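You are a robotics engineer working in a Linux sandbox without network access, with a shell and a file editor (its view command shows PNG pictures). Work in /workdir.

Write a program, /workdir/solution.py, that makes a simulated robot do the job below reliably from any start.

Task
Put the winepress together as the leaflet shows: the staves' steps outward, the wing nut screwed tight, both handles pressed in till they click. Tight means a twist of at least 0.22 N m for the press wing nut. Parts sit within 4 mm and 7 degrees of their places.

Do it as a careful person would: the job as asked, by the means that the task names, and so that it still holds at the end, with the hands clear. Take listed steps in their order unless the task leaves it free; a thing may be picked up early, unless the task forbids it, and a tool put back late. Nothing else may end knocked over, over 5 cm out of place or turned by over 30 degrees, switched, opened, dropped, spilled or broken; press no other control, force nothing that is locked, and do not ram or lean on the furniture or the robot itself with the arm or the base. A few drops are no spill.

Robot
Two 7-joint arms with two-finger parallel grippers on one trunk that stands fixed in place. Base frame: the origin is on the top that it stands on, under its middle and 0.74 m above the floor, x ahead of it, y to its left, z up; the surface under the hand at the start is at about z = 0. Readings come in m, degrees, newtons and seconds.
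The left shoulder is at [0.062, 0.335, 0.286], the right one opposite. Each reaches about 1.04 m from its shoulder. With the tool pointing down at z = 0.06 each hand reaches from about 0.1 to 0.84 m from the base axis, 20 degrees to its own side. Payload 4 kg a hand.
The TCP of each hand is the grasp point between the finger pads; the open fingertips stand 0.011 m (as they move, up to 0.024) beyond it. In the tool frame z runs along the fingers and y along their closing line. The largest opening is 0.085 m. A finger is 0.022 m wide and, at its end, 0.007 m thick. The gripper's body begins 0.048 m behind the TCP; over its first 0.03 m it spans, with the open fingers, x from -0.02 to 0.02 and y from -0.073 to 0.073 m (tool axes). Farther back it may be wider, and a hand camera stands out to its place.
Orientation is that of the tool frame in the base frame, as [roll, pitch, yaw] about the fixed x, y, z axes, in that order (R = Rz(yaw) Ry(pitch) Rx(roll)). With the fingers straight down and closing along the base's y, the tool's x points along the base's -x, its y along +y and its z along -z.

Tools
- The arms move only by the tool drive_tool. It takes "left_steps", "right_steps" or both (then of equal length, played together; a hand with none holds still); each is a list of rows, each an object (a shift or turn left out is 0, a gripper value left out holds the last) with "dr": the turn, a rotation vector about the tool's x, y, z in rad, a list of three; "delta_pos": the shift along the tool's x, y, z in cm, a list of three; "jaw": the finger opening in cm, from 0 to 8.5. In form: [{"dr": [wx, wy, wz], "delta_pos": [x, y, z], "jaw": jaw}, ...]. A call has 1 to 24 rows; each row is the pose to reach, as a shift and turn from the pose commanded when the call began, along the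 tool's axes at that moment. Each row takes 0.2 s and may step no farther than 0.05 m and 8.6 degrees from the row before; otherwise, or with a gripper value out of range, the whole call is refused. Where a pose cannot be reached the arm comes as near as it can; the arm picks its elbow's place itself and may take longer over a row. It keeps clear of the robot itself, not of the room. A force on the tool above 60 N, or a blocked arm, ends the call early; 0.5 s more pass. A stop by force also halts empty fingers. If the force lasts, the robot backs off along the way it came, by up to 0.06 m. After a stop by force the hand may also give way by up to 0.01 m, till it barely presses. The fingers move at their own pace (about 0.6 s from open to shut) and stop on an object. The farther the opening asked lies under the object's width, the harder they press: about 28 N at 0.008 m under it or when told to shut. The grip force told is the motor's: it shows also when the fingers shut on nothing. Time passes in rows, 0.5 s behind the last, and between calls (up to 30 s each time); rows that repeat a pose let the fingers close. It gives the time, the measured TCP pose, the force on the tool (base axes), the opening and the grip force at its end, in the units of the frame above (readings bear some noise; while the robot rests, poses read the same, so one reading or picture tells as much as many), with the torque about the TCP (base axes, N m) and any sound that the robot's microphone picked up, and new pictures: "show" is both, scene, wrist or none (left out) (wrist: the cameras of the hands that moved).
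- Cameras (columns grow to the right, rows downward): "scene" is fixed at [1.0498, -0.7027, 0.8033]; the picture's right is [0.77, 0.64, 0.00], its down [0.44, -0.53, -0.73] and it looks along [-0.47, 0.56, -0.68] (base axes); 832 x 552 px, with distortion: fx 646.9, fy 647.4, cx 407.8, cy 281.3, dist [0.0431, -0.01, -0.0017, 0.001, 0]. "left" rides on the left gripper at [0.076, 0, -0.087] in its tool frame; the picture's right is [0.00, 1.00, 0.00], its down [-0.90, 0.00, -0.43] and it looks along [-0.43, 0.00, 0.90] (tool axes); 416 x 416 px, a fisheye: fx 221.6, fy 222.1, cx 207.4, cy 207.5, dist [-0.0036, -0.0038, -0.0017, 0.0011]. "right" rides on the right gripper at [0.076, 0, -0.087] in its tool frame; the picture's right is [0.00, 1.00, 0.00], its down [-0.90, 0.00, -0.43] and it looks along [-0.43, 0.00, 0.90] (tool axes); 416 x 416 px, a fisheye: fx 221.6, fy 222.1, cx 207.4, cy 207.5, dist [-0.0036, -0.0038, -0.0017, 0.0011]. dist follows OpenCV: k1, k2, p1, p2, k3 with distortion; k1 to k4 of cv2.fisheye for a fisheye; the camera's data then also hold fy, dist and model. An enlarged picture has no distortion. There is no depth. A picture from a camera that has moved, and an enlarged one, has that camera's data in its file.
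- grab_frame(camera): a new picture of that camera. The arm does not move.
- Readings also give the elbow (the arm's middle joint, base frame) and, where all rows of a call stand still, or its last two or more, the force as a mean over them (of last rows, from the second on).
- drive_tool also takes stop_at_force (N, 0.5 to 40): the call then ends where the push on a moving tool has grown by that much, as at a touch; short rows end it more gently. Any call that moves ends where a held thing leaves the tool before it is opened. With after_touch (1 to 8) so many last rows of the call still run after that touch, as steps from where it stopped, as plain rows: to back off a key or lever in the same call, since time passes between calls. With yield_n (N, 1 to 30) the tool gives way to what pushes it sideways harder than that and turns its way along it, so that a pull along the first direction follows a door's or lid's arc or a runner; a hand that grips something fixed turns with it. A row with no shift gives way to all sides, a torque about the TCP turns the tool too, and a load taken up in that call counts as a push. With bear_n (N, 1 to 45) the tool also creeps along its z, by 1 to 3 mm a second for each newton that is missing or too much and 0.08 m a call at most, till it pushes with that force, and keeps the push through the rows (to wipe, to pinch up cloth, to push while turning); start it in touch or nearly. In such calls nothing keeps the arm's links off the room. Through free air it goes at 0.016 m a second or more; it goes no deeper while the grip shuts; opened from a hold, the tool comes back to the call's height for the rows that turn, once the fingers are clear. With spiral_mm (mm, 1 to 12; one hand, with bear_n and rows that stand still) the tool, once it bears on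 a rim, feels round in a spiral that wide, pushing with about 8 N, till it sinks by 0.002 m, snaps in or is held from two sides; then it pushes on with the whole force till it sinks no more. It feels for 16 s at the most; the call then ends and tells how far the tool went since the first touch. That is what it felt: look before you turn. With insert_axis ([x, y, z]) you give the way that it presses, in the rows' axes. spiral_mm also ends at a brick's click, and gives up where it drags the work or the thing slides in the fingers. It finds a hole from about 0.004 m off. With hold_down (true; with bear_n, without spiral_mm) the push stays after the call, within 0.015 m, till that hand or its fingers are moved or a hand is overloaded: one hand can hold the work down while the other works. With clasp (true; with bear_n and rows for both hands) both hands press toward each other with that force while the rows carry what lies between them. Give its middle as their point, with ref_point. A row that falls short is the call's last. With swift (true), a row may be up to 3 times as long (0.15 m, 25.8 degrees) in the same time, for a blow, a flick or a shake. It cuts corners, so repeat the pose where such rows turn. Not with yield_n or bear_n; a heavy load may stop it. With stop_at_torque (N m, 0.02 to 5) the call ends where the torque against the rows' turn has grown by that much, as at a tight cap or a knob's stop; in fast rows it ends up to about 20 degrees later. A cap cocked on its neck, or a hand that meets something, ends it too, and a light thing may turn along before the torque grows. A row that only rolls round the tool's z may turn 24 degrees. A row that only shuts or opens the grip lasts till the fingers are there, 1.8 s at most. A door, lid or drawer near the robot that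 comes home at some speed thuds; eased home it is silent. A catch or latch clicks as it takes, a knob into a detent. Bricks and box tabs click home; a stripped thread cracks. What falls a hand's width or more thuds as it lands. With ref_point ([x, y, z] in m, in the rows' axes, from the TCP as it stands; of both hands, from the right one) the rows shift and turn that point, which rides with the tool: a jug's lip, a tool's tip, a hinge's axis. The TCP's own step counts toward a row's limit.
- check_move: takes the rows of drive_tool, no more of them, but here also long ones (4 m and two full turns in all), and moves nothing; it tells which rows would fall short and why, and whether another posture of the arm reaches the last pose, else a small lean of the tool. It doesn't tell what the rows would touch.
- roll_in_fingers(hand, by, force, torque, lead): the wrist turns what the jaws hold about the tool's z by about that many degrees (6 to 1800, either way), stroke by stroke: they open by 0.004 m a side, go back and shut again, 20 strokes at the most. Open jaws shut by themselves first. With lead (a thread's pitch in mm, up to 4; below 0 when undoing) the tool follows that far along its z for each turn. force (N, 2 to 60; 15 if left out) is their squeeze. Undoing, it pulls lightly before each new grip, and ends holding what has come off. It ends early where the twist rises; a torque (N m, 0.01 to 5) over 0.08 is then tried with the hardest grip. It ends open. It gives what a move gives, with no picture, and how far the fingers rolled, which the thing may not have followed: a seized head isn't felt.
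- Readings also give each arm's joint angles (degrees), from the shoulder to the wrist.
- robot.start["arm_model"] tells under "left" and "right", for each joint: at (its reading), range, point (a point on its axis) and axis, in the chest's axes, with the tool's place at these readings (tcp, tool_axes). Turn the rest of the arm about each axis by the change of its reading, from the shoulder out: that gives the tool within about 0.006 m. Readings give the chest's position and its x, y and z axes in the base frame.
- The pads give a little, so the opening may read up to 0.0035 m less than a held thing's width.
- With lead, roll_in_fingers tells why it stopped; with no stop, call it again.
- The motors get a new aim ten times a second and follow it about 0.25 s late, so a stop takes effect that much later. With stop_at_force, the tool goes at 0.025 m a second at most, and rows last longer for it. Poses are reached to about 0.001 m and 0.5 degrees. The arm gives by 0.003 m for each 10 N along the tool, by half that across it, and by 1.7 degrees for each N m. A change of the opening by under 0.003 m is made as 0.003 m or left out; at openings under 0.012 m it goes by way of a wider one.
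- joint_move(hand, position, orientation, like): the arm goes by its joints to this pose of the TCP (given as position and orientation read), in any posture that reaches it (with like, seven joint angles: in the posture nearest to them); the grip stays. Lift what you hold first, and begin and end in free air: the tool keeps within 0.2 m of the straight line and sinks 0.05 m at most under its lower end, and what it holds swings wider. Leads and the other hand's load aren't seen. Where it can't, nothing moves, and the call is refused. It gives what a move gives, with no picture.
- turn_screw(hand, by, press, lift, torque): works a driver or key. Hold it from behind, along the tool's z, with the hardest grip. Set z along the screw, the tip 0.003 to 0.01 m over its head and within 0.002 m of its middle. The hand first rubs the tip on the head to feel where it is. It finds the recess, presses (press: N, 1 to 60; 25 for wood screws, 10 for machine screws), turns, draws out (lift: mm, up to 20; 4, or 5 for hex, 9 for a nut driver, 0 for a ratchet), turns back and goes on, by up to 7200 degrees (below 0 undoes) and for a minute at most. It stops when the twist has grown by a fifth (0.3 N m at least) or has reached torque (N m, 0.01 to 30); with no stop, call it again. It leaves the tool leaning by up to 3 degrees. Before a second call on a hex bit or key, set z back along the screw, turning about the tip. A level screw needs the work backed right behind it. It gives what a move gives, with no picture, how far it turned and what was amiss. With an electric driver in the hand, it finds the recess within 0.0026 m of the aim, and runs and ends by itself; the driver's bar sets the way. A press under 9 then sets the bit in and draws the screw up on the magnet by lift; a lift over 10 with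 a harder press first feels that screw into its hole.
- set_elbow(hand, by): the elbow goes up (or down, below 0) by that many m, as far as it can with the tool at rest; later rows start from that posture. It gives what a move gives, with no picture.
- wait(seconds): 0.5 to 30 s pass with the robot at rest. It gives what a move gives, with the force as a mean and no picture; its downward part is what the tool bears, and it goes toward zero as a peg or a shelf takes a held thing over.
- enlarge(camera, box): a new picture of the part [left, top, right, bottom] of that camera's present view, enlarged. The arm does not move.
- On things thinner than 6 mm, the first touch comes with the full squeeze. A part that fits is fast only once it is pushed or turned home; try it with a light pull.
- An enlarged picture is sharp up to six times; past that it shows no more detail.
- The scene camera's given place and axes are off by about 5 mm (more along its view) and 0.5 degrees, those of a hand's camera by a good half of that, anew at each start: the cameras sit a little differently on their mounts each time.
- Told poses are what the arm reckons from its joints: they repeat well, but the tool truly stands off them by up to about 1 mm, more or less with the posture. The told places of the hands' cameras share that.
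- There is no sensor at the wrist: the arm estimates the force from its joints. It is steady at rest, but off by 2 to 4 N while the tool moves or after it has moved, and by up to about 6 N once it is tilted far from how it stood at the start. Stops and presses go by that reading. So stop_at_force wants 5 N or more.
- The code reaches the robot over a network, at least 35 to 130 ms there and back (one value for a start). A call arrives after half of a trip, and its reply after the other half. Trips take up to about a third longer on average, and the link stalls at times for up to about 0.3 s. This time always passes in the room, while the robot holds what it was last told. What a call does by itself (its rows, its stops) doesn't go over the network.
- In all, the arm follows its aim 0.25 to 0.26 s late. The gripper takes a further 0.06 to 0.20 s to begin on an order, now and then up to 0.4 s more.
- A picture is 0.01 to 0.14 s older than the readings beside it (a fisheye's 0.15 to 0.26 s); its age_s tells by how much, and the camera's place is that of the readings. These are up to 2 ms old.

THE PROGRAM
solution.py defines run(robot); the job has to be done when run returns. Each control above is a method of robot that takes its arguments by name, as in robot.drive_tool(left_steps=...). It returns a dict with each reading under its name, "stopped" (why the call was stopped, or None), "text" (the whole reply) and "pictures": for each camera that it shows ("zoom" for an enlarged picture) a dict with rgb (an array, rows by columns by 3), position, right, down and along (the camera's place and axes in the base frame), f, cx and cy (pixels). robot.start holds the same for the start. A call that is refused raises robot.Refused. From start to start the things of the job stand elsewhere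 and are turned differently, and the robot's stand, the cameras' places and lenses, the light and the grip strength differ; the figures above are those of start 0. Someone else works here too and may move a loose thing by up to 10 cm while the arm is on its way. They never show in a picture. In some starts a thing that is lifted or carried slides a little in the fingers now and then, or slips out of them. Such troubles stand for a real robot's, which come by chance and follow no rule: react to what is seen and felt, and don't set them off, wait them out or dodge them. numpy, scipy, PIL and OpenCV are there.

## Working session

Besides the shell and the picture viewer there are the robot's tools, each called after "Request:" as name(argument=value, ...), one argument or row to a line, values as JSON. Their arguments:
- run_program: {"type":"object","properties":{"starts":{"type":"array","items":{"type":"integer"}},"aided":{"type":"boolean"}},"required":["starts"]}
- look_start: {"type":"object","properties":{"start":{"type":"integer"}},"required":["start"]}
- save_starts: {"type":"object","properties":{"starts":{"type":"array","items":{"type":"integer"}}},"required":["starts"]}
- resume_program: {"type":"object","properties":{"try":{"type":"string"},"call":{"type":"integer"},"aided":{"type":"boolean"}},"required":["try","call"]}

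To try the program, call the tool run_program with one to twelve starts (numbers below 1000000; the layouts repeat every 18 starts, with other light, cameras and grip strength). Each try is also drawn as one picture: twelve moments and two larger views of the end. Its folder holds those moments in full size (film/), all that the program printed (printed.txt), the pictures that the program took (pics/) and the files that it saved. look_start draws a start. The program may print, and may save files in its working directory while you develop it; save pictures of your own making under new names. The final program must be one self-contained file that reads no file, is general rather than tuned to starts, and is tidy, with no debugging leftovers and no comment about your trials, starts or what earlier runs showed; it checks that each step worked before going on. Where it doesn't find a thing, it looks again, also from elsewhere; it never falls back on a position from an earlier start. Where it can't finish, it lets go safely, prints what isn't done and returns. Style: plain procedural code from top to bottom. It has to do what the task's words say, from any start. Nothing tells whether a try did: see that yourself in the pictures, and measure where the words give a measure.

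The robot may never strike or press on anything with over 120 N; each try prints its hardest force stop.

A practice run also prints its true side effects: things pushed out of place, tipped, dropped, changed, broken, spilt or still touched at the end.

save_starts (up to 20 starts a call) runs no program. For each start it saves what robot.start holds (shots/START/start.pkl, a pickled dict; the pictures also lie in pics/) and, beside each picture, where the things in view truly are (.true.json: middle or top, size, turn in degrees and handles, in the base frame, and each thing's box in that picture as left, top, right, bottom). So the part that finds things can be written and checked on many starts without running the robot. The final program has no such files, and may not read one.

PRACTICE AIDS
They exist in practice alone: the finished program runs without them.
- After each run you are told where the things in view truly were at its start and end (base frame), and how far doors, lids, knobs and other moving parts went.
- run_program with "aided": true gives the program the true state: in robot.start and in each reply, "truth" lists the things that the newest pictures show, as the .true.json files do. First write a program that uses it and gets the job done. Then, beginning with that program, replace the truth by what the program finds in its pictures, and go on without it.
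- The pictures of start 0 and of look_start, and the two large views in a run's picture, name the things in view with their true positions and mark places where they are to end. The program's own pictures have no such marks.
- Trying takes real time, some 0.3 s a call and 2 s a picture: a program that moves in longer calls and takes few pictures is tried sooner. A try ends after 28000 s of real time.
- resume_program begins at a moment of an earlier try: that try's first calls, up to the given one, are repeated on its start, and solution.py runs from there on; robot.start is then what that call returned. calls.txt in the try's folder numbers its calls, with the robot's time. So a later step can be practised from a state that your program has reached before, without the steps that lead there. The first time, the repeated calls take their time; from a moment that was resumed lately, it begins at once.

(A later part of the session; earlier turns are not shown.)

```bash
cd /workdir; cat dev/e_arm.py dev/g_plan.py
```

```text
# ---------------------------------------------------------------- arms

HANDS = ('left', 'right')
CAMERAS = HANDS + ('scene',)
UPPER_ARM, FOREARM = 0.4208, 0.3143
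DOWN = np.diag([1.0, -1.0, -1.0])
LINK = {}
READ = {}
ARM = {}
LENS = {}
TINT = {}
UNTOUCHED = {}
WORLD = []
FITTED = []
MISTAKEN = []
BOTCHED = []
EMPTIED = set()
HEARD = set()


class Trouble(Exception):
    """A step did not work out."""


class Lost(Exception):
    """The job cannot be finished."""


def other(hand):
    return HANDS[1 - HANDS.index(hand)]


def hand_for(point):
    return 'left' if point[1] > 0 else 'right'


def tool(hand):
    angles = READ[hand + '_orientation']
    return frame(READ[hand + '_position'], Rotation.from_euler('xyz', angles, degrees=True).as_matrix())


def opening(hand):
    return READ[hand + '_opening']


def force(hand):
    return np.array(READ[hand + '_force'], float)


def act(control, **arguments):
    """Calls one of the robot's controls and keeps the readings and the held parts' poses up to date."""
    reply = getattr(LINK['robot'], control)(**arguments)
    READ.update(reply)
    for line_of_text in reply['text'].splitlines():
        if line_of_text.startswith('heard'):
            HEARD.update(re.findall('[a-z]+', line_of_text))
    for hand in HANDS:
        if ARM[hand]['held']:
            ARM[hand]['held']['pose'] = tool(hand) @ ARM[hand]['grip']
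    return reply


def connect(robot):
    for store in (LINK, READ, TINT, UNTOUCHED, WORLD, FITTED, MISTAKEN, BOTCHED, EMPTIED, HEARD):
        store.clear()
    LINK['robot'] = robot
    READ.update(robot.start)
    reset_mounts()
    for camera, picture in robot.start['pictures'].items():
        LENS[camera] = make_view(picture, camera)
    for hand in HANDS:
        shoulder = np.array(robot.start['arm_model'][hand]['point'][1]) + READ['chest position']
        ARM[hand] = dict(aim=tool(hand), held=None, grip=None, shoulder=shoulder,
                         eye=inverse(tool(hand)) @ LENS[hand]['told'])


def pointing(position, yaw, lean=(0, 0, 0)):
    """A tool pose: fingers down, the camera on the side given by yaw, then leaned by a turn vector."""
    return frame(position, turn(lean) @ turn(Z * yaw) @ DOWN)


def wrist_of(pose):
    return pose[:3, 3] - 0.3095 * pose[:3, 2]


def bearing(hand, pose):
    return heading(wrist_of(pose) - ARM[hand]['shoulder'])


def yaw_and_lean(hand, pose):
    """The inverse of pointing, with the yaw that lies within the last joint's range."""
    lean = swing(-Z, pose[:3, 2])
    ahead = bearing(hand, pose)
    return ahead + wrap(heading(lean.T @ pose[:3, 0]) - ahead), turn_vector(lean)


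def posture(hand, pose):
    """The joint angles (degrees) that reach a pose with the elbow up, and the arm's stretch."""
    span = wrist_of(pose) - ARM[hand]['shoulder']
    stretch, upper, fore = np.linalg.norm(span), UPPER_ARM, FOREARM
    elbow = np.arccos(np.clip((stretch ** 2 - upper ** 2 - fore ** 2) / (2 * upper * fore), -1, 1))
    shoulder = angle_between(span, Z) - np.arctan2(fore * np.sin(elbow), upper + fore * np.cos(elbow))
    local = (turn(Z * heading(span)) @ turn(Y * (shoulder + elbow))).T @ pose[:3, :3]
    twist, bend = heading(local[:, 2]), angle_between(local[:, 2], Z)
    roll = wrap(heading((turn(Z * twist) @ turn(Y * bend)).T @ local[:, 0]) - np.pi)
    side = np.sign(ARM[hand]['shoulder'][1])
    return np.array([-side * heading(span), shoulder, 0, elbow, side * twist, bend, side * roll]) / DEG, stretch


def strain(hand, pose):
    """How awkward a pose is for the arm: 0 is easy, 1 or more is out of reach."""
    angles, stretch = posture(hand, pose)
    return max(0, (stretch - 0.66) / 0.058, (0.31 - stretch) / 0.06, (angles[5] - 100) / 14, (28 - angles[5]) / 20,
               (abs(angles[4]) - 50) / 50, (abs(angles[6]) - 110) / 50)


def eased(hand, pose):
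    """The pose, with the tool leaned away from the shoulder or toward it as far as the arm needs to reach it."""
    axis = DEG * level(bearing(hand, pose) - np.pi / 2)
    for _ in range(40):
        stretch = distance(wrist_of(pose), ARM[hand]['shoulder'])
        if 0.255 < stretch < 0.72:
            break
        pose = frame(pose[:3, 3], turn(axis * np.sign(stretch - 0.5)) @ pose[:3, :3])
    return pose


def between(hand, start, goal, step=0.04, swivel=7.3 * DEG):
    """Poses along the straight way from start to goal, the goal included."""
    (yaw0, lean0), (yaw1, lean1) = yaw_and_lean(hand, start), yaw_and_lean(hand, goal)
    angle = abs(yaw1 - yaw0) + distance(lean0, lean1)
    count = int(max(1, np.ceil(distance(start[:3, 3], goal[:3, 3]) / step), np.ceil(angle / swivel)))
    return [pointing(start[:3, 3] + s * (goal[:3, 3] - start[:3, 3]), yaw0 + s * (yaw1 - yaw0),
                     lean0 + s * (lean1 - lean0)) for s in np.arange(1, count + 1) / count]


def rows_to(hand, poses):
    steps = [inverse(ARM[hand]['aim']) @ pose for pose in poses]
    return [dict(delta_pos=(100 * s[:3, 3]).tolist(), dr=turn_vector(s).tolist()) for s in steps]


def drive(hand, poses, jaw=None, **options):
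    """Drives through the poses, in as many calls as it takes; gives the last reply."""
    arm = ARM[hand]
    while True:
        batch, poses = poses[:24], poses[24:]
        rows = rows_to(hand, batch)
        if jaw is not None:
            rows[0]['jaw'] = float(np.clip(100 * jaw, 0, 8.5))
        reply = act('drive_tool', **{hand + '_steps': rows}, **options)
        arm['aim'] = tool(hand) if reply['stopped'] or 'bear_n' in options else batch[-1]
        if arm['held'] and (opening(hand) < arm['width'] - 5 * MM or 'left the tool' in str(reply['stopped'])):
            lost, arm['held'] = arm['held'], None
            forget(lost)
            LINK['lost'] = middle_of(lost)
            set_jaw(hand, arm['width'] + 6 * MM)
            raise Trouble(f'the {NAME[lost["kind"]]} slipped out of the fingers')
        if reply['stopped'] or not poses:
            return reply


def settle(hand):
    """In free air the tool stands where it was told to, so its reading mends the reckoned aim."""
    miss = inverse(ARM[hand]['aim']) @ tool(hand)
    far = np.linalg.norm(miss[:3, 3]) > 1.5 * MM or np.linalg.norm(turn_vector(miss)) > 0.8 * DEG
    share = 1.0 if far else 0.3
    ARM[hand]['aim'] = ARM[hand]['aim'] @ frame(share * miss[:3, 3], turn(share * turn_vector(miss)))


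def go(hand, *goals, jaw=None, step=0.04):
    """Moves through free air along straight lines."""
    poses, start = [], ARM[hand]['aim']
    if jaw is None and all(np.allclose(goal, start, atol=0.2 * MM) for goal in goals):
        return
    for goal in goals:
        poses += between(hand, start, goal, step)
        start = goal
    reply = drive(hand, poses + poses[-1:], jaw)
    settle(hand)
    if reply['stopped']:
        raise Trouble(f'the {hand} arm was stopped: {reply["stopped"]}')


def set_jaw(hand, jaw):
    drive(hand, [ARM[hand]['aim']], jaw)


def swing_to(hand, pose):
    """Goes to a pose high over the table by the joints, into the elbow-up posture."""
    angles = Rotation.from_matrix(pose[:3, :3]).as_euler('xyz', degrees=True)
    act('joint_move', hand=hand, position=pose[:3, 3].tolist(), orientation=angles.tolist(),
        like=posture(hand, pose)[0].tolist())
    ARM[hand]['aim'] = tool(hand)


def home(hand):
    return pointing((0.46, np.sign(ARM[hand]['shoulder'][1]) * 0.32, 0.41), 0)


def aside(hand):
    """Where a hand waits while the other one works on its side of the table."""
    side = np.sign(ARM[hand]['shoulder'][1])
    return pointing((0.33, side * 0.6, 0.41), side * 45 * DEG)


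def rise():
    """Takes both hands from wherever they start up and over to their homes."""
    for hand in HANDS:
        drive(hand, [shifted(tool(hand), Z * share * (0.42 - tool(hand)[2, 3])) for share in np.arange(1, 6) / 5])
    for hand in HANDS:
        swing_to(hand, home(hand))


# ---------------------------------------------------------------- looking

def eye_of(camera, pose=None):
    """A camera's told pose, now or with its hand at the given pose."""
    if camera == 'scene':
        return LENS[camera]['told']
    return (tool(camera) if pose is None else pose) @ ARM[camera]['eye']


def aiming(hand, target, yaw, tilt, away):
    """The tool pose from which the hand's camera has the target in the middle of its picture."""
    pose = pointing((0, 0, 0), yaw, tilt * level(yaw + np.pi / 2))
    return shifted(pose, target - carry(eye_of(hand, pose), Z * away))


def robot_solids(camera):
    solids = []
    for hand in HANDS:
        boxes = hand_boxes(opening(hand))
        solids += placed(boxes[:11] if hand == camera else boxes, tool(hand))
        joints = [ARM[hand]['shoulder'], np.array(READ[hand + '_elbow']), wrist_of(tool(hand))]
        for a, b in zip(joints[:-1], joints[1:]):
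            solids.append(drum(50, -40, distance(a, b) / MM + 40, frame(a, swing(Z, b - a)), 8))
    return solids


def look(camera, points=None, margin=10 * MM):
    """A new view: the camera's whole picture, or the part around the points, enlarged."""
    if points is None:
        picture = act('grab_frame', camera=camera)['pictures'][camera]
        return make_view(picture, camera, robot_solids(camera))
    lens = dict(LENS[camera], told=eye_of(camera))
    around = np.vstack([np.atleast_2d(points) + s * margin * axis for axis in lens['told'][:3, :2].T for s in (1, -1)])
    uv, size = project(lens, around), np.array(lens['image'].shape[1::-1])
    low, high = np.clip(uv.min(0), 0, size), np.clip(uv.max(0), 0, size)
    half = np.minimum(max((high - low).max() / 2, 30), size / 2)
    middle = np.clip((low + high) / 2, half, size - half)
    picture = act('enlarge', camera=camera, box=[int(v) for v in np.r_[middle - half, middle + half]])['pictures']['zoom']
    return make_view(picture, camera, robot_solids(camera))


def extent(body):
    """Points that span a body, in the base frame."""
    return carry(body['pose'], body['model']['edges'][::3, :3])


# ---------------------------------------------------------------- planning grips and ways

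# Where a part can be pinched: the point between the pads, the heading of the closing line in degrees,
# the width there, how far the fingertips reach beyond the point (mm), and a cost for poorer pinches.
PINCHES = dict(stave=[((-3.1, 0, 86), 0, 10.75, 6, 0), ((-3.1, 0, 86), 90, 24, 10, 1.4),
                      ((-1.65, 0, 62), 0, 13.7, 8, 2), ((-1.65, 0, 62), 90, 24, 8, 2),
                      ((0, 0, 16), 0, 17, 8, 2.5), ((0, 0, 16), 90, 24, 8, 2.5)],
               wide=[((79, 0, 7), 90, 13.4, 5.5, 0)], narrow=[((76.5, 0, 7), 90, 13.8, 5.5, 0)],
               plate=[((0, 0, 41), 0, 30, 5, 0)], block=[((0, 0, 18), 0, 43.5, 6, 0)],
               collar=[((0, 0, 4.5), 0, 38, 3, 0)], nut=[((0, 0, 10), 90, 32, 7, 0)],
               handle=[((0, 0, 38), 90, 21.5, 9, 0), ((0, 0, 47), 90, 20, 9, 0.5), ((0, 0, 28), 90, 20, 9, 0.5),
                       ((0, 0, 10), 90, 17.8, 7, 1)])
SYMMETRY = dict(stave=360, wide=180, narrow=180, plate=30, block=90, collar=30, nut=180, handle=30)
MOST_LEAN = 58 * DEG


def lean_of(pose):
    return angle_between(pose[:3, 2], -Z)


def erect(body):
    return tilt_of(body['pose']) < 30 * DEG


def obstacles(hand, *spared):
    """The solids that this hand has to keep clear of, apart from the table and the mats."""
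    solids = placed(hand_boxes(opening(other(hand))), aside(other(hand)))
    for body in all_but(ARM[hand]['held'], *spared):
        solids += raised_solids(body)
    return solids


def grasps(body):
    """The ways to take a part as it lies: the tool's pose, the part's width there, and a cost."""
    kind, pose = body['kind'], body['pose']
    if kind == 'handle' and not erect(body):
        side = unit(np.cross(Z, pose[:3, 2]))
        pose = frame(pose[:3, 3], np.column_stack([np.cross(side, pose[:3, 2]), side, pose[:3, 2]]))
    slants = np.arange(-24, 25, 12) if erect(body) else np.arange(-120, 121, 7.5)
    flips = spins(360, 180 if SYMMETRY[kind] > 90 or not erect(body) else 360)
    for point, closing, width, beyond, cost in PINCHES[kind]:
        corners = skin(hand_boxes(width * MM) + hand_boxes((width + 12) * MM)[:4], 1.0)
        for spin in spins(360, SYMMETRY[kind]):
            pinch = pose @ spin @ upright(np.multiply(point, MM), (closing - 90) * DEG)
            for slant in slants * DEG:
                depth = (beyond - 11 * abs(np.sin(slant)) * erect(body)) * MM - fingertip(width * MM)
                start = pinch @ frame(rotation=turn(Y * slant) @ DOWN) @ frame(Z * depth)
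                for flip in flips if lean_of(start) < MOST_LEAN else ():
                    least = max(0, 1.3 * MM - headroom(carry(start @ flip, corners), 2 * MM))
                    for rise in np.arange(least, 9 * MM, 9 * MM if erect(body) else 4 * MM):
                        yield shifted(start, Z * rise) @ flip, width * MM, cost + rise / 0.012 + abs(slant) * erect(body)


def awkward(hand, pose):
    """The cost of a pose for the arm: its strain, the tool's lean and the last joint's turn."""
    load = strain(hand, pose)
    if load > 0.9 or lean_of(pose) > MOST_LEAN:
        return np.inf
    yaw = wrap(yaw_and_lean(hand, pose)[0] - bearing(hand, pose))
    return 1.5 * load ** 2 + 1.1 * lean_of(pose) + 0.05 * yaw ** 2


def arm_room(hand, pose, solids):
    """How far the arm's two long links stay from the solids with the tool at a pose."""
    shoulder, wrist = ARM[hand]['shoulder'], wrist_of(pose)
    slope = posture(hand, pose)[0][1] * DEG
    elbow = shoulder + UPPER_ARM * (np.sin(slope) * level(bearing(hand, pose)) + np.cos(slope) * Z)
    return gap(np.vstack([np.linspace(elbow, end, 16) for end in (shoulder, wrist)]), solids, 0.1) - 0.06


def crowding(hand, pose, width, solids):
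    """The cost of the hand's nearness to things at a pose, and the opening to use there."""
    closed = gap(carry(pose, hand_points(width)), solids, min(6 * MM, arm_room(hand, pose, solids)))
    choices = []
    for spare, cost in ((12 * MM, 0), (6 * MM, 0.2)):
        cloud = carry(pose, hand_points(width + spare))
        room = gap(cloud + 0.02 * Z, solids, gap(cloud, solids, closed))
        cost += np.interp(room / MM, (-7, -3, -0.7, 0, 2.5, 6), (20, 9, 5, 0.8, 0.3, 0), left=np.inf)
        choices.append((cost, width + spare))
    return min(choices)


def release_pose(goal, grip):
    """Where the tool lets go: at the goal, or as much higher as the spindle keeps the palm."""
    pose = goal @ inverse(grip)
    if distance(pose[:2, 3], the_stand()['pose'][:2, 3]) < 25 * MM:
        return shifted(pose, Z * max(0, SPINDLE_TOP - 44 * MM - pose[2, 3]))
    return pose


def ways_to(hand, grip, goals, entry):
    """The goals that a hand can serve with this grip, each with the cost for the arm."""
    for goal in goals:
        end = goal @ inverse(grip)
        if lean_of(end) < MOST_LEAN:
            yield awkward(hand, shifted(end, Z * entry)) + 0.5 * lean_of(end), goal


def best_plan(bodies, goals, entry):
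    """The easiest way to take one of the bodies to one of the goals, entering from so high above; or None."""
    options = []
    for body in bodies:
        for start, width, cost in grasps(body):
            grip = inverse(start) @ body['pose']
            cost += 3 * sum(distance(start[:3, 3], p[:3, 3]) < 0.015 and start[:3, 2] @ p[:3, 2] > 0.95 for p in BOTCHED)
            for hand in HANDS:
                first = cost + awkward(hand, start) + (0.4 + 5 * abs(start[1, 3])) * (hand != hand_for(start[:3, 3]))
                if first < np.inf:
                    now = ARM[hand]['aim']
                    first += 0.1 * angle_between(now[:3, 0], start[:3, 0]) + 0.5 * distance(now[:3, 3], start[:3, 3])
                    take = dict(hand=hand, body=body, start=start, width=width, grip=grip)
                    options += [(first + last, take, goal) for last, goal in ways_to(hand, grip, goals, entry)]
    best, least, around = None, np.inf, {}
    for cost, take, goal in sorted(options, key=lambda option: option[0])[:4000]:
        if cost >= least:
            break
        key = take['hand'], id(take['body'])
        if key not in around:
            around[key] = obstacles(take['hand'], take['body'])
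        if 'jaw' not in take:
            take['crowding'], take['jaw'] = crowding(take['hand'], take['start'], take['width'], around[key])
            if gap(carry(take['grip'], take['body']['model']['points']), hand_boxes(take['width'])[10:]) < 0:
                take['crowding'] = np.inf
        if cost + take['crowding'] < least:
            end = release_pose(goal, take['grip'])
            cost += take['crowding'] + crowding(take['hand'], end, take['width'], around[key])[0]
            if cost < least:
                best, least = dict(take, goal=goal, cost=cost), cost
    return best


def best_goal(hand, goals, entry):
    """The easiest goal for the part that a hand holds, and the opening that lets it go there; or None."""
    grip, solids = ARM[hand]['grip'], obstacles(hand)
    best, least = None, np.inf
    for cost, goal in sorted(ways_to(hand, grip, goals, entry), key=lambda way: way[0]):
        if cost < least:
            tight, jaw = crowding(hand, release_pose(goal, grip), ARM[hand]['width'], solids)
            if cost + tight < least:
                best, least = (goal, jaw), cost + tight
    return best


def free_spots(body, rest):
    """On each mat, the two places that have most room for a part in a pose of rest, turned any way."""
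    solids = [solid for rival in all_but(body) for solid in raised_solids(rival)]
    radius = np.linalg.norm(carry(rest, body['model']['points'])[:, :2], axis=1).max()
    disc = np.vstack([circle(share * radius / MM, 5, 16)[:, :3] for share in (0.1, 0.4, 0.7, 1)])
    found = []
    for mat in known('mat', 'rack'):
        x, y = mat['model']['solids'][0]['reach'][:2] - radius - 0.02
        spots = carry(mat['pose'], [(s * x, t * y, MAT_TOP) for s in np.linspace(-1, 1, 11) for t in np.linspace(-1, 1, 9)])
        room = np.array([gap(spot + disc, solids, 0.06) for spot in spots])
        for _ in range(2):
            best = np.argmax(room - 0.1 * np.linalg.norm(spots - middle_of(body), axis=1))
            found += [spots[best]] * int(room[best] > 3 * MM)
            room[np.linalg.norm(spots - spots[best], axis=1) < 0.06] = -1
    return found


def layovers(body):
    """Lists of poses in which a part may be set down to take it anew: standing, and lying most nearly as it is."""
    kind = body['kind']
    rests = [frame()] * (kind != 'handle')
    lying = [(84, 0)] if kind == 'handle' else [rest[:2] for rest in FALLEN.get(kind, []) if not erect(body)]
    if lying:
        rests.append(max((resting(kind, *rest) for rest in lying), key=lambda rest: rest[2, :3] @ body['pose'][2, :3]))
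    return [[shifted(spin, spot) @ rest for spot in free_spots(body, rest) for spin in spins(360, 40)] for rest in rests]


def lookout(hand, body, yaw):
    """A tool pose from which the hand's camera sees the whole of a part, in front of the fingers."""
    points = points_of(body) - middle_of(body)
    place = middle_of(body) + (points @ level(yaw)).min() * level(yaw) + (points[:, 2].max() + 0.06) * Z
    pose, solids = eased(hand, pointing(place, yaw)), obstacles(hand)
    while pose[2, 3] < 0.35 and not is_clear(hand, pose, hand_points(0.04), solids):
        pose = raised(hand, pose, pose[2, 3] + 0.015)
    return pose


def raised(hand, pose, height):
    return eased(hand, shifted(pose, Z * (height - pose[2, 3])))


def column(hand, pose, height):
    """Poses straight above or below a pose, as far as a height."""
    count = int(np.ceil(abs(height - pose[2, 3]) / 0.04))
    return [raised(hand, pose, z) for z in np.linspace(pose[2, 3], height, count + 1)[1:]]


def make_room(hand, goal):
    """Sends the other hand home or, if this hand is or will be near there, farther aside."""
    rival = other(hand)
    way = [ARM[hand]['aim']] + between(hand, ARM[hand]['aim'], goal)
    places = np.vstack([carry(pose, [(0, 0, 0), (0.04, 0, -0.1), (0, 0, -0.31)]) for pose in way])
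    near = (places[:, 1] * np.sign(ARM[rival]['shoulder'][1])).max() > 0.16
    berth = aside(rival) if near else home(rival)
    if distance(tool(rival)[:3, 3], berth[:3, 3]) > 0.02:
        cross(rival, berth)
        plumb(rival, berth)


def is_clear(hand, pose, points, solids):
    cloud = carry(pose, points)
    return cloud[:, 2].min() > 0.02 and gap(cloud, solids, 0.013) > 0.012 and arm_room(hand, pose, solids) > 0


def cross(hand, goal, jaw=None):
    """Crosses over to the goal's place, high enough to clear everything; a held part is kept low while it can be."""
    arm, solids = ARM[hand], obstacles(hand)
    points, height, foresight = hand_points(max(opening(hand), jaw or 0)), arm['aim'][2, 3], 0.1
    if arm['held']:
        points = np.vstack([points, carry(arm['grip'], arm['held']['model']['points'][::2])])
    else:
        height, foresight = max(height, goal[2, 3]), np.inf
    way = [arm['aim']] + between(hand, arm['aim'], goal, 0.02)
    while len(way) > 1:
        free = sum(distance(pose[:2, 3], way[0][:2, 3]) < foresight for pose in way)
        while height < 0.45 and not all(is_clear(hand, raised(hand, p, height), points, solids) for p in way[:free]):
            height += 0.015
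        while free < len(way) and is_clear(hand, raised(hand, way[free], height), points, solids):
            free += 1
        go(hand, *column(hand, arm['aim'], height))
        go(hand, raised(hand, way[free - 1], height), jaw=jaw)
        way = way[free - 1:]


def plumb(hand, goal):
    """Goes straight up or down to a pose."""
    go(hand, *column(hand, goal, ARM[hand]['aim'][2, 3])[-2::-1], goal)


def travel(hand, goal, jaw=None):
    make_room(hand, goal)
    cross(hand, goal, jaw)
    plumb(hand, goal)


def go_home(hand):
    if distance(tool(hand)[:3, 3], home(hand)[:3, 3]) > 0.005:
        travel(hand, home(hand))


def withdraw():
    for hand in sorted(HANDS, key=lambda h: tool(h)[2, 3]):
        ARM[hand]['aim'] = tool(hand)
        go_home(hand)
```

```bash
cd /workdir; cat dev/f_find.py
```

```text
# ---------------------------------------------------------------- searching the table

WAYS = 8
TILE = 0.2
LAYER = 16 * MM
TILES = [np.array([x, y, 0]) for x in (0.3, 0.5, 0.7) for y in (-0.7, -0.5, -0.3, -0.1, 0.1, 0.3, 0.5)]
FLAT = np.array([5 * MM, 5 * MM, 1e-5, 1e-4, 1e-4, 0.2])
LOOSE = np.array([4 * MM, 4 * MM, 3 * MM, 0.1, 0.1, 0.2])
KIT = dict(stave=10, wide=1, narrow=1, plate=1, block=2, collar=1, nut=1, handle=2)

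# The ways a part can rest: its pitch, its roll about its own z, and the range and step of its yaw, in degrees.
USUAL = dict(stave=[(0, 0, 360, 15)], wide=[(0, 0, 180, 5)], narrow=[(0, 0, 180, 5)], plate=[(0, 0, 1, 1)],
             block=[(0, 0, 90, 10)], collar=[(0, 0, 1, 1)], nut=[(0, 0, 180, 6), (15, 0, 360, 8)],
             handle=[(0, 0, 1, 1), (84, 0, 360, 10)])
FALLEN = dict(stave=[(95, 0, 360, 5), (90, 90, 360, 5), (90, 180, 360, 5), (90, 270, 360, 5)],
              block=[(90, 0, 180, 10)], collar=[(90, 0, 180, 10)], handle=[(65, 0, 360, 10), (103, 0, 360, 10)])
PROPPED = {kind: [(pitch, roll, 360, step) for pitch in range(7, most, 7) for roll in rolls]
           for kind, most, rolls, step in (
               ('stave', 160, (0, 90, 180, 270), 6), ('wide', 50, (0,), 12), ('narrow', 50, (0,), 12),
               ('plate', 50, (0,), 15), ('block', 90, (0, 45), 12), ('collar', 90, (0,), 20),
               ('nut', 45, (0, 45, 90, 135), 8), ('handle', 150, (0,), 10))}
# Turns about a part's own x and z, in degrees, after which it looks much the same.
TWINS = dict(stave=[(flip, roll) for flip in (0, 180) for roll in (0, 90, 180, 270)], handle=[(0, 0), (180, 0)])
# What a part may lie on: the table, a mat, the rack's holders, the stand's rim and its sockets.
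FLOORS = (0, MAT_TOP, MAT_TOP + 10 * MM, 48.4 * MM, SOCKET_TOP)


def edge_maps(view, scale):
    """For each of a few directions, how much more edge a pixel has than its surroundings."""
    image = cv2.GaussianBlur(view['image'], (0, 0), max(0.4, 0.5 * MM * scale))
    light = image.mean(-1, keepdims=True) + 40
    gx, gy = (cv2.Sobel(image, cv2.CV_32F, k, 1 - k) / 8 / light for k in (1, 0))
    xx, yy, xy = (gx * gx).sum(-1), (gy * gy).sum(-1), (gx * gy).sum(-1)
    strength = np.sqrt(np.hypot(xx - yy, 2 * xy))
    strength = strength ** 2 / (strength ** 2 + 0.025 ** 2)
    way = 0.5 * np.arctan2(2 * xy, xx - yy) + np.pi / 2
    maps = []
    for k in range(WAYS):
        response = strength * np.cos(way - k * np.pi / WAYS) ** 8
        maps.append(cv2.GaussianBlur(response, (0, 0), max(0.6, 1.0 * MM * scale))
                    - cv2.GaussianBlur(response, (0, 0), max(3, 7 * MM * scale)))
    return np.array(maps, np.float32)


def edge_ways(view, points, tangents):
    """Which of the edge maps belongs to each edge sample."""
    along = project(view, points + MM * tangents) - project(view, points)
    return np.round(np.arctan2(along[:, 1], along[:, 0]) * WAYS / np.pi).astype(int) % WAYS


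def lay_out(view, middle, grid, margin):
    """Prepares a view for matching round middle: its edge maps, to be laid on level planes."""
    scale = view['f'][0] / distance(camera_pose(view)[:3, 3], middle)
    pad = int(margin / grid)
    count = int(TILE / grid) + 1
    steps = (np.arange(count + 2 * pad) - pad - (count - 1) / 2) * grid
    plane = middle + np.stack(np.broadcast_arrays(steps[:, None], steps[None], 0.0), -1)
    return dict(view=view, maps=edge_maps(view, scale), plane=plane, pad=pad, count=count, grid=grid,
                middle=middle, layers={})


def layer(sheet, height):
    key = round(height / MM)
    if key not in sheet['layers']:
        view = sheet['view']
        uv = project(view, sheet['plane'] + Z * height)
        inside = in_picture(view, uv)
        u, v = np.moveaxis(np.round(uv).astype(int) * inside[..., None], -1, 0)
        sheet['layers'][key] = sheet['maps'][:, v, u] * inside
    return sheet['layers'][key]


def match_over_tile(sheet, model, pose, floors):
    """How well a model, turned and raised as pose says, matches at each place of the tile."""
    view, count = sheet['view'], sheet['count']
    pose, eye = shifted(pose, sheet['middle']), camera_pose(view)[:3, 3]
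    own_eye = carry(inverse(pose), eye)
    edges = outline(model, own_eye)
    edges = edges[np.random.RandomState(0).permutation(len(edges))[:220]]
    edges = edges[~hidden(edges[:, :3], own_eye, model['solids'])][:110]
    points, tangents = carry(pose, edges[:, :3]), edges[:, 3:] @ pose[:3, :3].T
    ways = edge_ways(view, points, tangents)
    weights = np.linalg.norm(np.cross(unit(points - eye), tangents), axis=1).astype(np.float32)
    heights = np.round(points[:, 2] / LAYER) * LAYER
    points = eye + (points - eye) * ((heights - eye[2]) / (points[:, 2] - eye[2]))[:, None]
    cells = np.round((points - sheet['middle'])[:, :2] / sheet['grid']).astype(int) + sheet['pad']
    total = np.zeros((len(floors), count, count), np.float32)
    for (i, j), height, way, weight in zip(cells, heights, ways, weights):
        if weight > 0.4 and 0 <= min(i, j) and max(i, j) <= 2 * sheet['pad']:
            for score, floor in zip(total, floors):
                score += layer(sheet, height + floor)[way, i:i + count, j:j + count]
    return total / max(np.sum(weights > 0.4), 12)


def match_poses(sheets, model, poses, floors):
    return np.array([np.mean([match_over_tile(s, model, pose, floors) for s in sheets], 0) for pose in poses])


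def guesses(sheets, model, poses, floors, most):
    """The best few places of a model in a tile, as pairs of score and pose."""
    scores, sheet = match_poses(sheets, model, poses, floors), sheets[0]
    scores = scores.reshape(-1, *scores.shape[2:])
    best = scores.max(0)
    peaks = np.argwhere(best >= cv2.dilate(best, np.ones((9, 9))))
    found = []
    for i, j in sorted(peaks, key=lambda p: -best[p[0], p[1]])[:most]:
        which, floor = divmod(scores[:, i, j].argmax(), len(floors))
        place = sheet['plane'][i + sheet['pad'], j + sheet['pad']] + Z * floors[floor]
        found.append((best[i, j], shifted(poses[which], place)))
    return found


def spins(stop, step, start=0):
    """Turns about z, in degrees, as poses."""
    return [upright((0, 0, 0), yaw * DEG) for yaw in np.arange(start, stop, step)]


def resting(kind, pitch, roll):
    """The pose of a part that lies on a level top over the origin, pitched and rolled by so many degrees."""
    pose, model = frame(rotation=turn(Y * pitch * DEG) @ turn(Z * roll * DEG)), MODEL[kind]
    return shifted(pose, -np.r_[carry(pose, model['middle'])[:2], carry(pose, model['points'])[:, 2].min()])


def new_body(kind, pose, freedom=None):
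    return dict(make_body(MODEL[kind], pose, freedom), kind=kind)


def known(*kinds):
    return [body for body in WORLD if body['kind'] in kinds]


def fitted(kind):
    """The poses, in the stand's frame, of the parts of this kind that are in place."""
    return [pose for name, pose in FITTED if name == kind]


def the_stand():
    return known('stand')[0]


def forget(body):
    WORLD[:] = [b for b in WORLD if b is not body]


def all_but(*bodies):
    return [b for b in WORLD if not any(b is body for body in bodies)]


def points_of(body):
    return carry(body['pose'], body['model']['points'])


def middle_of(body):
    return carry(body['pose'], body['model']['middle'])


def inner_points(body):
    return carry(body['pose'], np.vstack([solid['middle'] + share * solid['reach'][:, None] * solid['normals']
                                          for solid in body['model']['solids'] for share in (0.3, 0.7)]))


def raised_solids(body):
    """A body's solids in the base frame; of a mat, only what stands on it."""
    return placed(body['model']['solids'][body['kind'] in ('mat', 'rack'):], body['pose'])


def overlapping(body):
    """Whether a body stands where a known thing already is."""
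    for rival in WORLD:
        apart = distance(middle_of(body), middle_of(rival))
        if apart < body['model']['radius'] + rival['model']['radius']:
            depth = min(gap(points_of(rival), raised_solids(body), 0.0),
                        gap(np.vstack([points_of(body), inner_points(body)]), raised_solids(rival), 0.0))
            if depth < -4 * MM or (apart < 12 * MM and rival['kind'] in KIT):
                return True
    return False


def askew(body):
    """Whether a part lies in none of its usual ways, or on top of something."""
    lean = min(abs(tilt_of(body['pose']) / DEG - rest[0]) for rest in USUAL[body['kind']])
    return lean > 8 or headroom(points_of(body), -2 * MM) > 6 * MM


def merit(views, body):
    """How sure it is that a body is there: its support, less where little of it can be seen."""
    share, count = support(views, body, known('stand', 'leaflet', 'tub', *KIT))
    whole = len(views) * (len(body['model']['edges']) + 2 * len(body['model']['turned']))
    return share * min(1, count / (0.35 * whole))


def colours(views, body):
    """The colours that each view shows at a body's inner points; not a number where something is in the way."""
    points, found = inner_points(body), []
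    solids = [solid for rival in all_but(body) for solid in raised_solids(rival)]
    for view in views:
        uv = project(view, points)
        seen = in_picture(view, uv) & ~hidden(points, camera_pose(view)[:3, 3], view['solids'] + solids)
        found.append(np.where(seen[:, None], sample(view['image'], uv[None])[0] + 10, np.nan))
    return np.reshape(found, (-1, 3))


def tint(views, body):
    """The shares of red, green and blue that the views show on a body."""
    found = np.vstack([colours(views, body), np.ones(3)])
    return np.nanmedian(found / found.sum(1, keepdims=True), 0)


def novelty(views, body):
    """How much a body's place looks different from what the same cameras showed before anything was touched."""
    views = [view for view in views if np.allclose(view['told'][:3, 3], UNTOUCHED[view['camera']]['told'][:3, 3], atol=0.01)]
    change = np.abs(np.log(colours(views, body) / colours([UNTOUCHED[view['camera']] for view in views], body)))
    return np.nanmedian(np.r_[change.max(1), 1.0])


def plausible(views, body):
    """Whether a body stands free, has the colour that such a part had in the hand and, if it fell, is new there."""
    kind = body['kind']
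    if overlapping(body) or (kind in TINT and distance(tint(views, body), TINT[kind]) > 0.11):
        return False
    return 'lost' not in LINK or not askew(body) or novelty(views, body) > 0.16


def match_stand(stand, views):
    """Sets the stand where the views show it; gives the place that each view by itself would choose."""
    sheets = [lay_out(view, stand['pose'][:3, 3], 1.5 * MM, 0.2) for view in views]
    poses = spins(36, 3)
    peaks = [match_poses([sheet], stand['model'], poses, [0]).max((1, 2, 3)) for sheet in sheets]
    pose = poses[np.sum(peaks, 0).argmax()]
    places = [guesses([sheet], stand['model'], [pose], [0], 1)[0][1][:3, 3] for sheet in sheets]
    stand['pose'] = shifted(pose, np.median(places, 0))
    return places


def face_spout(stand, views):
    """Turns the stand by whole sockets till its spout is where the views show it."""
    spout = frame((0, -92 * MM, 38 * MM), turn(X * 90 * DEG))
    turns = [dict(stand, pose=stand['pose'] @ spin) for spin in spins(360, 36)]
    stand['pose'] = max(turns, key=lambda s: support(views, new_body('spout', s['pose'] @ spout), [s])[0]
                        + 3 * support(views, s)[0])['pose']


def find_furnishings(views):
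    """The mats, the leaflet and the tub, from each camera's whole picture."""
    found = {kind: [] for kind in ('mat', 'rack', 'leaflet', 'tub')}
    for middle in TILES:
        sheets = [lay_out(views[camera], middle, 4 * MM, 0.36) for camera in (hand_for(middle), 'scene')]
        for kind in found:
            found[kind] += guesses(sheets, MODEL[kind], spins(13, 2, -12), [0], 2)
    for kind, places in found.items():
        before = known(kind)
        WORLD[:] = all_but(*before)
        bodies = [new_body(kind, pose, FLAT) for _, pose in sorted(places, key=lambda p: -p[0])[:5]]
        for body in bodies:
            fit(list(views.values()), [body], [8 * MM, 5 * MM, 3 * MM], WORLD)
        others = known('stand', *found)
        bodies = [b for b in bodies if all(distance(middle_of(b), middle_of(m)) > 0.15 for m in others)]
        bodies = before + [b for b in bodies if b['support'] > 0.4]
        if bodies:
            WORLD.append(max(bodies, key=lambda b: support(list(views.values()), b, WORLD)[0]))


def candidates(views, middle, kinds, rests):
    """Parts of these kinds that may lie in the tile round middle, in any of the rests, fitted to the views."""
    sheets = [lay_out(view, middle, 2 * MM, 0.11) for view in views]
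    floors = FLOORS if FALLEN in rests else FLOORS[:2]
    found = []
    for kind in kinds:
        bodies = []
        for pitch, roll, period, step in [rest for table in rests for rest in table.get(kind, [])]:
            poses = [spin @ resting(kind, pitch, roll) for spin in spins(period, step)]
            bodies += [dict(new_body(kind, pose, LOOSE), views=views, score=score)
                       for score, pose in guesses(sheets, MODEL[kind], poses, floors, 4 + kinds[kind]) if score > 0.07]
        bodies = [body for body in sorted(bodies, key=lambda b: -b['score']) if plausible(views, body)]
        for body in bodies[:30]:
            fit(views, [body], FINE, WORLD)
            if body['support'] > 0.45 and plausible(views, body):
                find_lugs(views, body)
                found.append(body)
    return found


def missing():
    counts = {kind: count - len(known(kind)) - len(fitted(kind)) for kind, count in KIT.items()}
    return {kind: count for kind, count in counts.items() if count > 0}


def doubts(body):
    """How often a close look has failed to show such a part at this place."""
    return sum(kind == body['kind'] and distance(place, middle_of(body)) < 0.02 for kind, place in MISTAKEN)


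def admit(found, least):
    """Adds the most convincing candidates to the known things, as far as such parts are missing."""
    for body in found:
        body['merit'] = merit(body['views'], body) + body['score'] - 0.3 * max(0, doubts(body) - 1)
    for body in sorted(found, key=lambda b: -b['merit']):
        if body['merit'] > least and body['kind'] in missing() and not overlapping(body):
            WORLD.append(body)


def spot_stand(stand, views):
    """Sets the stand roughly where whole pictures show it."""
    found = []
    for middle in TILES:
        if abs(middle[1]) < 0.35:
            sheets = [lay_out(view, middle, 4 * MM, 0.24) for view in views]
            found += guesses(sheets, stand['model'], spins(36, 12), [0], 1)
    stand['pose'] = max(found, key=lambda guess: guess[0])[1]


def calibrate():
    """Finds the stand, and from views all round it, how the cameras sit on their mounts."""
    stand = new_body('stand', frame(), FLAT)
    for _ in range(3):
        reset_mounts()
        spot_stand(stand, [look(camera) for camera in CAMERAS])
        views = [look(camera, extent(stand), 20 * MM) for camera in CAMERAS]
        middle = stand['pose'][:3, 3] + 0.07 * Z
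        for hand in HANDS:
            for yaw, tilt in ((-80, 0), (0, -15), (0, 15), (80, 0)):
                yaw = bearing(hand, pointing(middle, 0)) + yaw * DEG
                go(hand, eased(hand, aiming(hand, middle, yaw, tilt * DEG, 0.3)))
                views.append(look(hand, extent(stand)))
            go(hand, home(hand))
        for view, place in zip(views, match_stand(stand, views)):
            view['nudge'][:3] = (stand['pose'][:3, 3] - place).clip(-0.02, 0.02) @ view['told'][:3, :3]
        fit(views, [stand], [3 * MM, 3 * MM, 2 * MM, 1.2 * MM, 1.2 * MM], cameras=CAMERAS, nudged=True)
        if min(support([view], stand)[0] for view in views) > 0.5:
            face_spout(stand, views)
            WORLD.append(stand)
            return
    raise Trouble('the stand was not found')


def find_press():
    """With the hands at home, finds the stand and what is built on it again."""
    stand = the_stand()
    for attempt in range(3):
        trial = dict(stand, freedom=FLAT)
        if attempt:
            spot_stand(trial, [look(camera) for camera in CAMERAS])
        views = [look(camera, extent(trial), 20 * MM) for camera in CAMERAS]
        if attempt:
            match_stand(trial, views)
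        fit(views, [trial], [3 * MM, 2 * MM, 1.2 * MM], all_but(stand), nudged=True)
        if attempt:
            face_spout(trial, views)
        if trial['support'] > 0.55:
            return move_press(trial['pose'])
    raise Trouble('the stand is not to be seen')


def move_press(pose):
    """Notes a new pose of the stand; a part that rides on it goes along."""
    stand = the_stand()
    for body in WORLD:
        if 'seat' in body:
            body['pose'] = pose @ inverse(stand['pose']) @ body['pose']
    stand['pose'] = pose


def tile_views(middle):
    corners = [middle + (i * half, j * half, z) for half, z in ((0.14, 0), (0.1, 0.11))
               for i in (1, -1) for j in (1, -1)]
    return [look(camera, corners, 0) for camera in (hand_for(middle), 'scene')]


def survey():
    """Finds the furnishings and the loose parts; a holder of the rack counts as full till it is known to be empty."""
    WORLD[:] = [body for body in WORLD if body['kind'] not in KIT or body['pose'][2, 3] > 0.03]
    views = {camera: look(camera) for camera in CAMERAS}
    if not UNTOUCHED:
        UNTOUCHED.update(views)
    find_furnishings(views)
    for rack in known('rack'):
        WORLD.extend(dict(new_body('stave', rack['pose'] @ frame((x * MM, y * MM, MAT_TOP))), holder=(x, y))
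                     for x, y in HOLDERS if (x, y) not in EMPTIED)
    found = []
    for mat in known('rack', 'mat'):
        for middle in carry(mat['pose'], [(x, y, 0) for x in (-0.115, 0.085) for y in (-0.1, 0.1)]):
            found += candidates(tile_views(middle), middle, missing(), [USUAL])
    admit(found, 0.7)


def search_tiles(kind, tiles, side, rests):
    """Looks for a part from home or, given a side in degrees, from above each tile; tells whether one was found."""
    found, count = [], len(known(kind))
    for middle in tiles:
        if side is None:
            withdraw()
        else:
            hand = hand_for(middle)
            yaw = bearing(hand, pointing(middle, 0)) + side * DEG
            travel(hand, eased(hand, aiming(hand, middle, yaw, -20 * DEG * (side == 0), 0.42)))
        found += candidates(tile_views(middle), middle, {kind: 1}, rests)
        admit(found, 1.0)
        if len(known(kind)) > count:
            return True
    admit(found, 0.75)
    return len(known(kind)) > count


def search(kind):
    """Looks for a missing part round where it was lost and, unless another like it is at hand, all over the table."""
    place = LINK.get('lost', the_stand()['pose'][:3, 3]) * (1, 1, 0)
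    near = [place] + [place + (x, y, 0) for x in (-0.1, 0.1) for y in (-0.1, 0.1)]
    table = sorted(TILES, key=lambda middle: distance(middle, place))
    flat, any_way = [USUAL, FALLEN], [USUAL, FALLEN, PROPPED]
    if search_tiles(kind, near, None, flat) or search_tiles(kind, near, None, any_way) or known(kind):
        return
    for tiles, side, rests in ((table, None, flat), (near, 0, any_way), (table, 0, flat),
                               (near, 70, any_way), (near, -70, any_way), (table, None, any_way)):
        if search_tiles(kind, tiles, side, rests):
            return
    raise Lost(f'the {NAME[kind]} was not found')


def headroom(points, margin):
    """How far the lowest of the points is above the table, or above a mat that is widened by margin."""
    floor = np.zeros(len(points))
    for mat in known('mat', 'rack'):
        size = mat['model']['solids'][0]['reach'][:2] + margin
        floor[(np.abs(carry(inverse(mat['pose']), points)[:, :2]) < size).all(1)] = MAT_TOP
    return (points[:, 2] - floor).min()


def refit(views, body, poses, freedom, reaches=(5 * MM, 3 * MM, 2 * MM, 1.2 * MM)):
    """A copy of the body at the best fit to the views that comes of any of these first guesses."""
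    trials = [dict(body, pose=pose, freedom=freedom) for pose in poses]
    for trial in trials:
        fit(views, [trial], reaches, all_but(body))
    return max(trials, key=lambda trial: trial['support'])


def lattice(a, b):
    """Shifts that cover the parallelogram from -a - b to a + b closely."""
    s, t = (np.linspace(-1, 1, 1 + 2 * round(np.linalg.norm(side) / (1.25 * MM))) for side in (a, b))
    return (s[:, None, None] * a + t[:, None] * b).reshape(-1, 3)


def turned_about(point, vector, pose):
    return shifted(frame(rotation=turn(vector)) @ shifted(pose, -point), point)


def likeliest(views, body, poses, shifts):
    """Of the poses, each moved by each of the shifts, the three distinct ones that meet the views' edges best."""
    scores = np.zeros((len(poses), len(shifts)))
    for view in views:
        maps = edge_maps(view, view['f'][0] / distance(camera_pose(view)[:3, 3], middle_of(body)))
        for row, pose in zip(scores, poses):
            edges = seen_edges(view, dict(body, pose=pose), all_but(body))
            points = carry(pose, edges[:, :3])
            uv = project(view, points + shifts[:, None])
            inside = in_picture(view, uv)
            u, v = np.moveaxis(np.round(uv).astype(int) * inside[..., None], -1, 0)
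            ways = edge_ways(view, points, edges[:, 3:] @ pose[:3, :3].T)
            row += (maps[ways, v, u] * inside).sum(1) / (len(edges) + 20)
    found, points = [], body['model']['points']
    for k in np.argsort(-scores, axis=None)[:300]:
        pose = shifted(poses[k // len(shifts)], shifts[k % len(shifts)])
        if len(found) < 3 and all(np.abs(carry(pose, points) - carry(p, points)).max() > 3 * MM for p in found):
            found.append(pose)
    return found


def find_lugs(views, body):
    """Turns a hoop about its own axis till its lugs are where the views show them."""
    if body['kind'] in ('wide', 'narrow'):
        poses = likeliest(views, body, [body['pose'] @ spin for spin in spins(180, 2)], np.zeros((1, 3)))
        body.update(refit(views, body, poses, body['freedom'], FINE))


def grounded(view, body):
    """One view tells little of a part's distance, so it is fitted again, resting on what is under it."""
    pose, trials = body['pose'], []
    variants = [(pose, LOOSE * (1, 1, 0.05, 1, 1, 1), 0.0)]
    if tilt_of(pose) < 12 * DEG:
        variants.append((upright(pose[:3, 3], yaw_of(pose)), FLAT, 0.06))
    ray = middle_of(body) - camera_pose(view)[:3, 3]
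    for pose, freedom, bonus in variants:
        over = headroom(carry(pose, body['model']['points']), -2 * MM)
        if abs(over) < 10 * MM:
            pose = shifted(pose, -over * ray / ray[2])
        trial = refit([view], body, [pose], freedom, FINE)
        find_lugs([view], trial)
        trials.append(dict(trial, merit=merit([view], trial), bonus=bonus - 0.15 * (abs(over) >= 10 * MM)))
    return most_convincing(trials)


def most_convincing(trials):
    return max(trials, key=lambda trial: trial['merit'] + trial['bonus'])


def confirm(body, best):
    """Notes a part's pose from the best fit to a close look, if that shows the part at all."""
    if best['merit'] < (0.62 if doubts(body) else 0.78):
        LINK['lost'] = middle_of(body)
        MISTAKEN.append((body['kind'], middle_of(body)))
        EMPTIED.add(body.get('holder'))
        raise Trouble(f'the {NAME[body["kind"]]} is not where it was seen')
    body['pose'] = best['pose']
    WORLD.append(body)


def sight(hand, body):
    """Mends the pose of a part that rests in a usual way, from a close look with the hand's camera."""
    view = look(hand, extent(body), 20 * MM)
    flips = (0, 180) if body['kind'] in ('stave', 'handle') else (0,)
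    poses = [turned_about(middle_of(body), Z * (yaw + flip) * DEG, body['pose'])
             for yaw in range(-12, 13, 4) for flip in flips]
    poses = [body['pose']] + likeliest([view], body, poses, lattice(10 * MM * X, 10 * MM * Y))
    forget(body)
    confirm(body, most_convincing([grounded(view, dict(body, pose=pose)) for pose in poses]))


def best_twin(views, body):
    """The best fit to the views near a body's pose, or near one that looks much the same."""
    x, y, z = body['pose'][:3, :3].T
    shifts = np.vstack([lattice(20 * MM * z, 5 * MM * x) + k * 2.5 * MM * y for k in range(-2, 3)])
    middle, poses = middle_of(body), []
    for flip, roll in TWINS.get(body['kind'], [(0, 0)]):
        twin = turned_about(middle, x * flip * DEG, turned_about(middle, z * roll * DEG, body['pose']))
        leaned = [turned_about(middle, (a * x + b * y) * DEG, twin) for a in range(-8, 9, 4) for b in range(-8, 9, 4)]
        poses += likeliest(views, body, leaned, shifts)[:1]
    best = refit(views, body, [body['pose']] + poses, LOOSE * (1, 1, 1, 2, 2, 1))
    find_lugs(views, best)
    return dict(best, merit=merit(views, best), bonus=0)


def study(body):
    """Mends the pose of a part that lies askew, from close looks from three sides."""
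    hand, views = hand_for(middle_of(body)), []
    for side in (-70, 0, 70):
        yaw = bearing(hand, pointing(middle_of(body), 0)) + side * DEG
        travel(hand, lookout(hand, body, yaw), 0.04)
        views.append(look(hand, extent(body), 30 * MM))
    forget(body)
    trials = [best_twin(views, body)]
    if trials[0]['merit'] < 0.85:
        found = candidates(views, middle_of(body) * (1, 1, 0), {body['kind']: 1}, [USUAL, FALLEN, PROPPED])
        trials += [best_twin(views, rival) for rival in sorted(found, key=lambda b: -merit(views, b))[:2]]
    confirm(body, most_convincing(trials))
```

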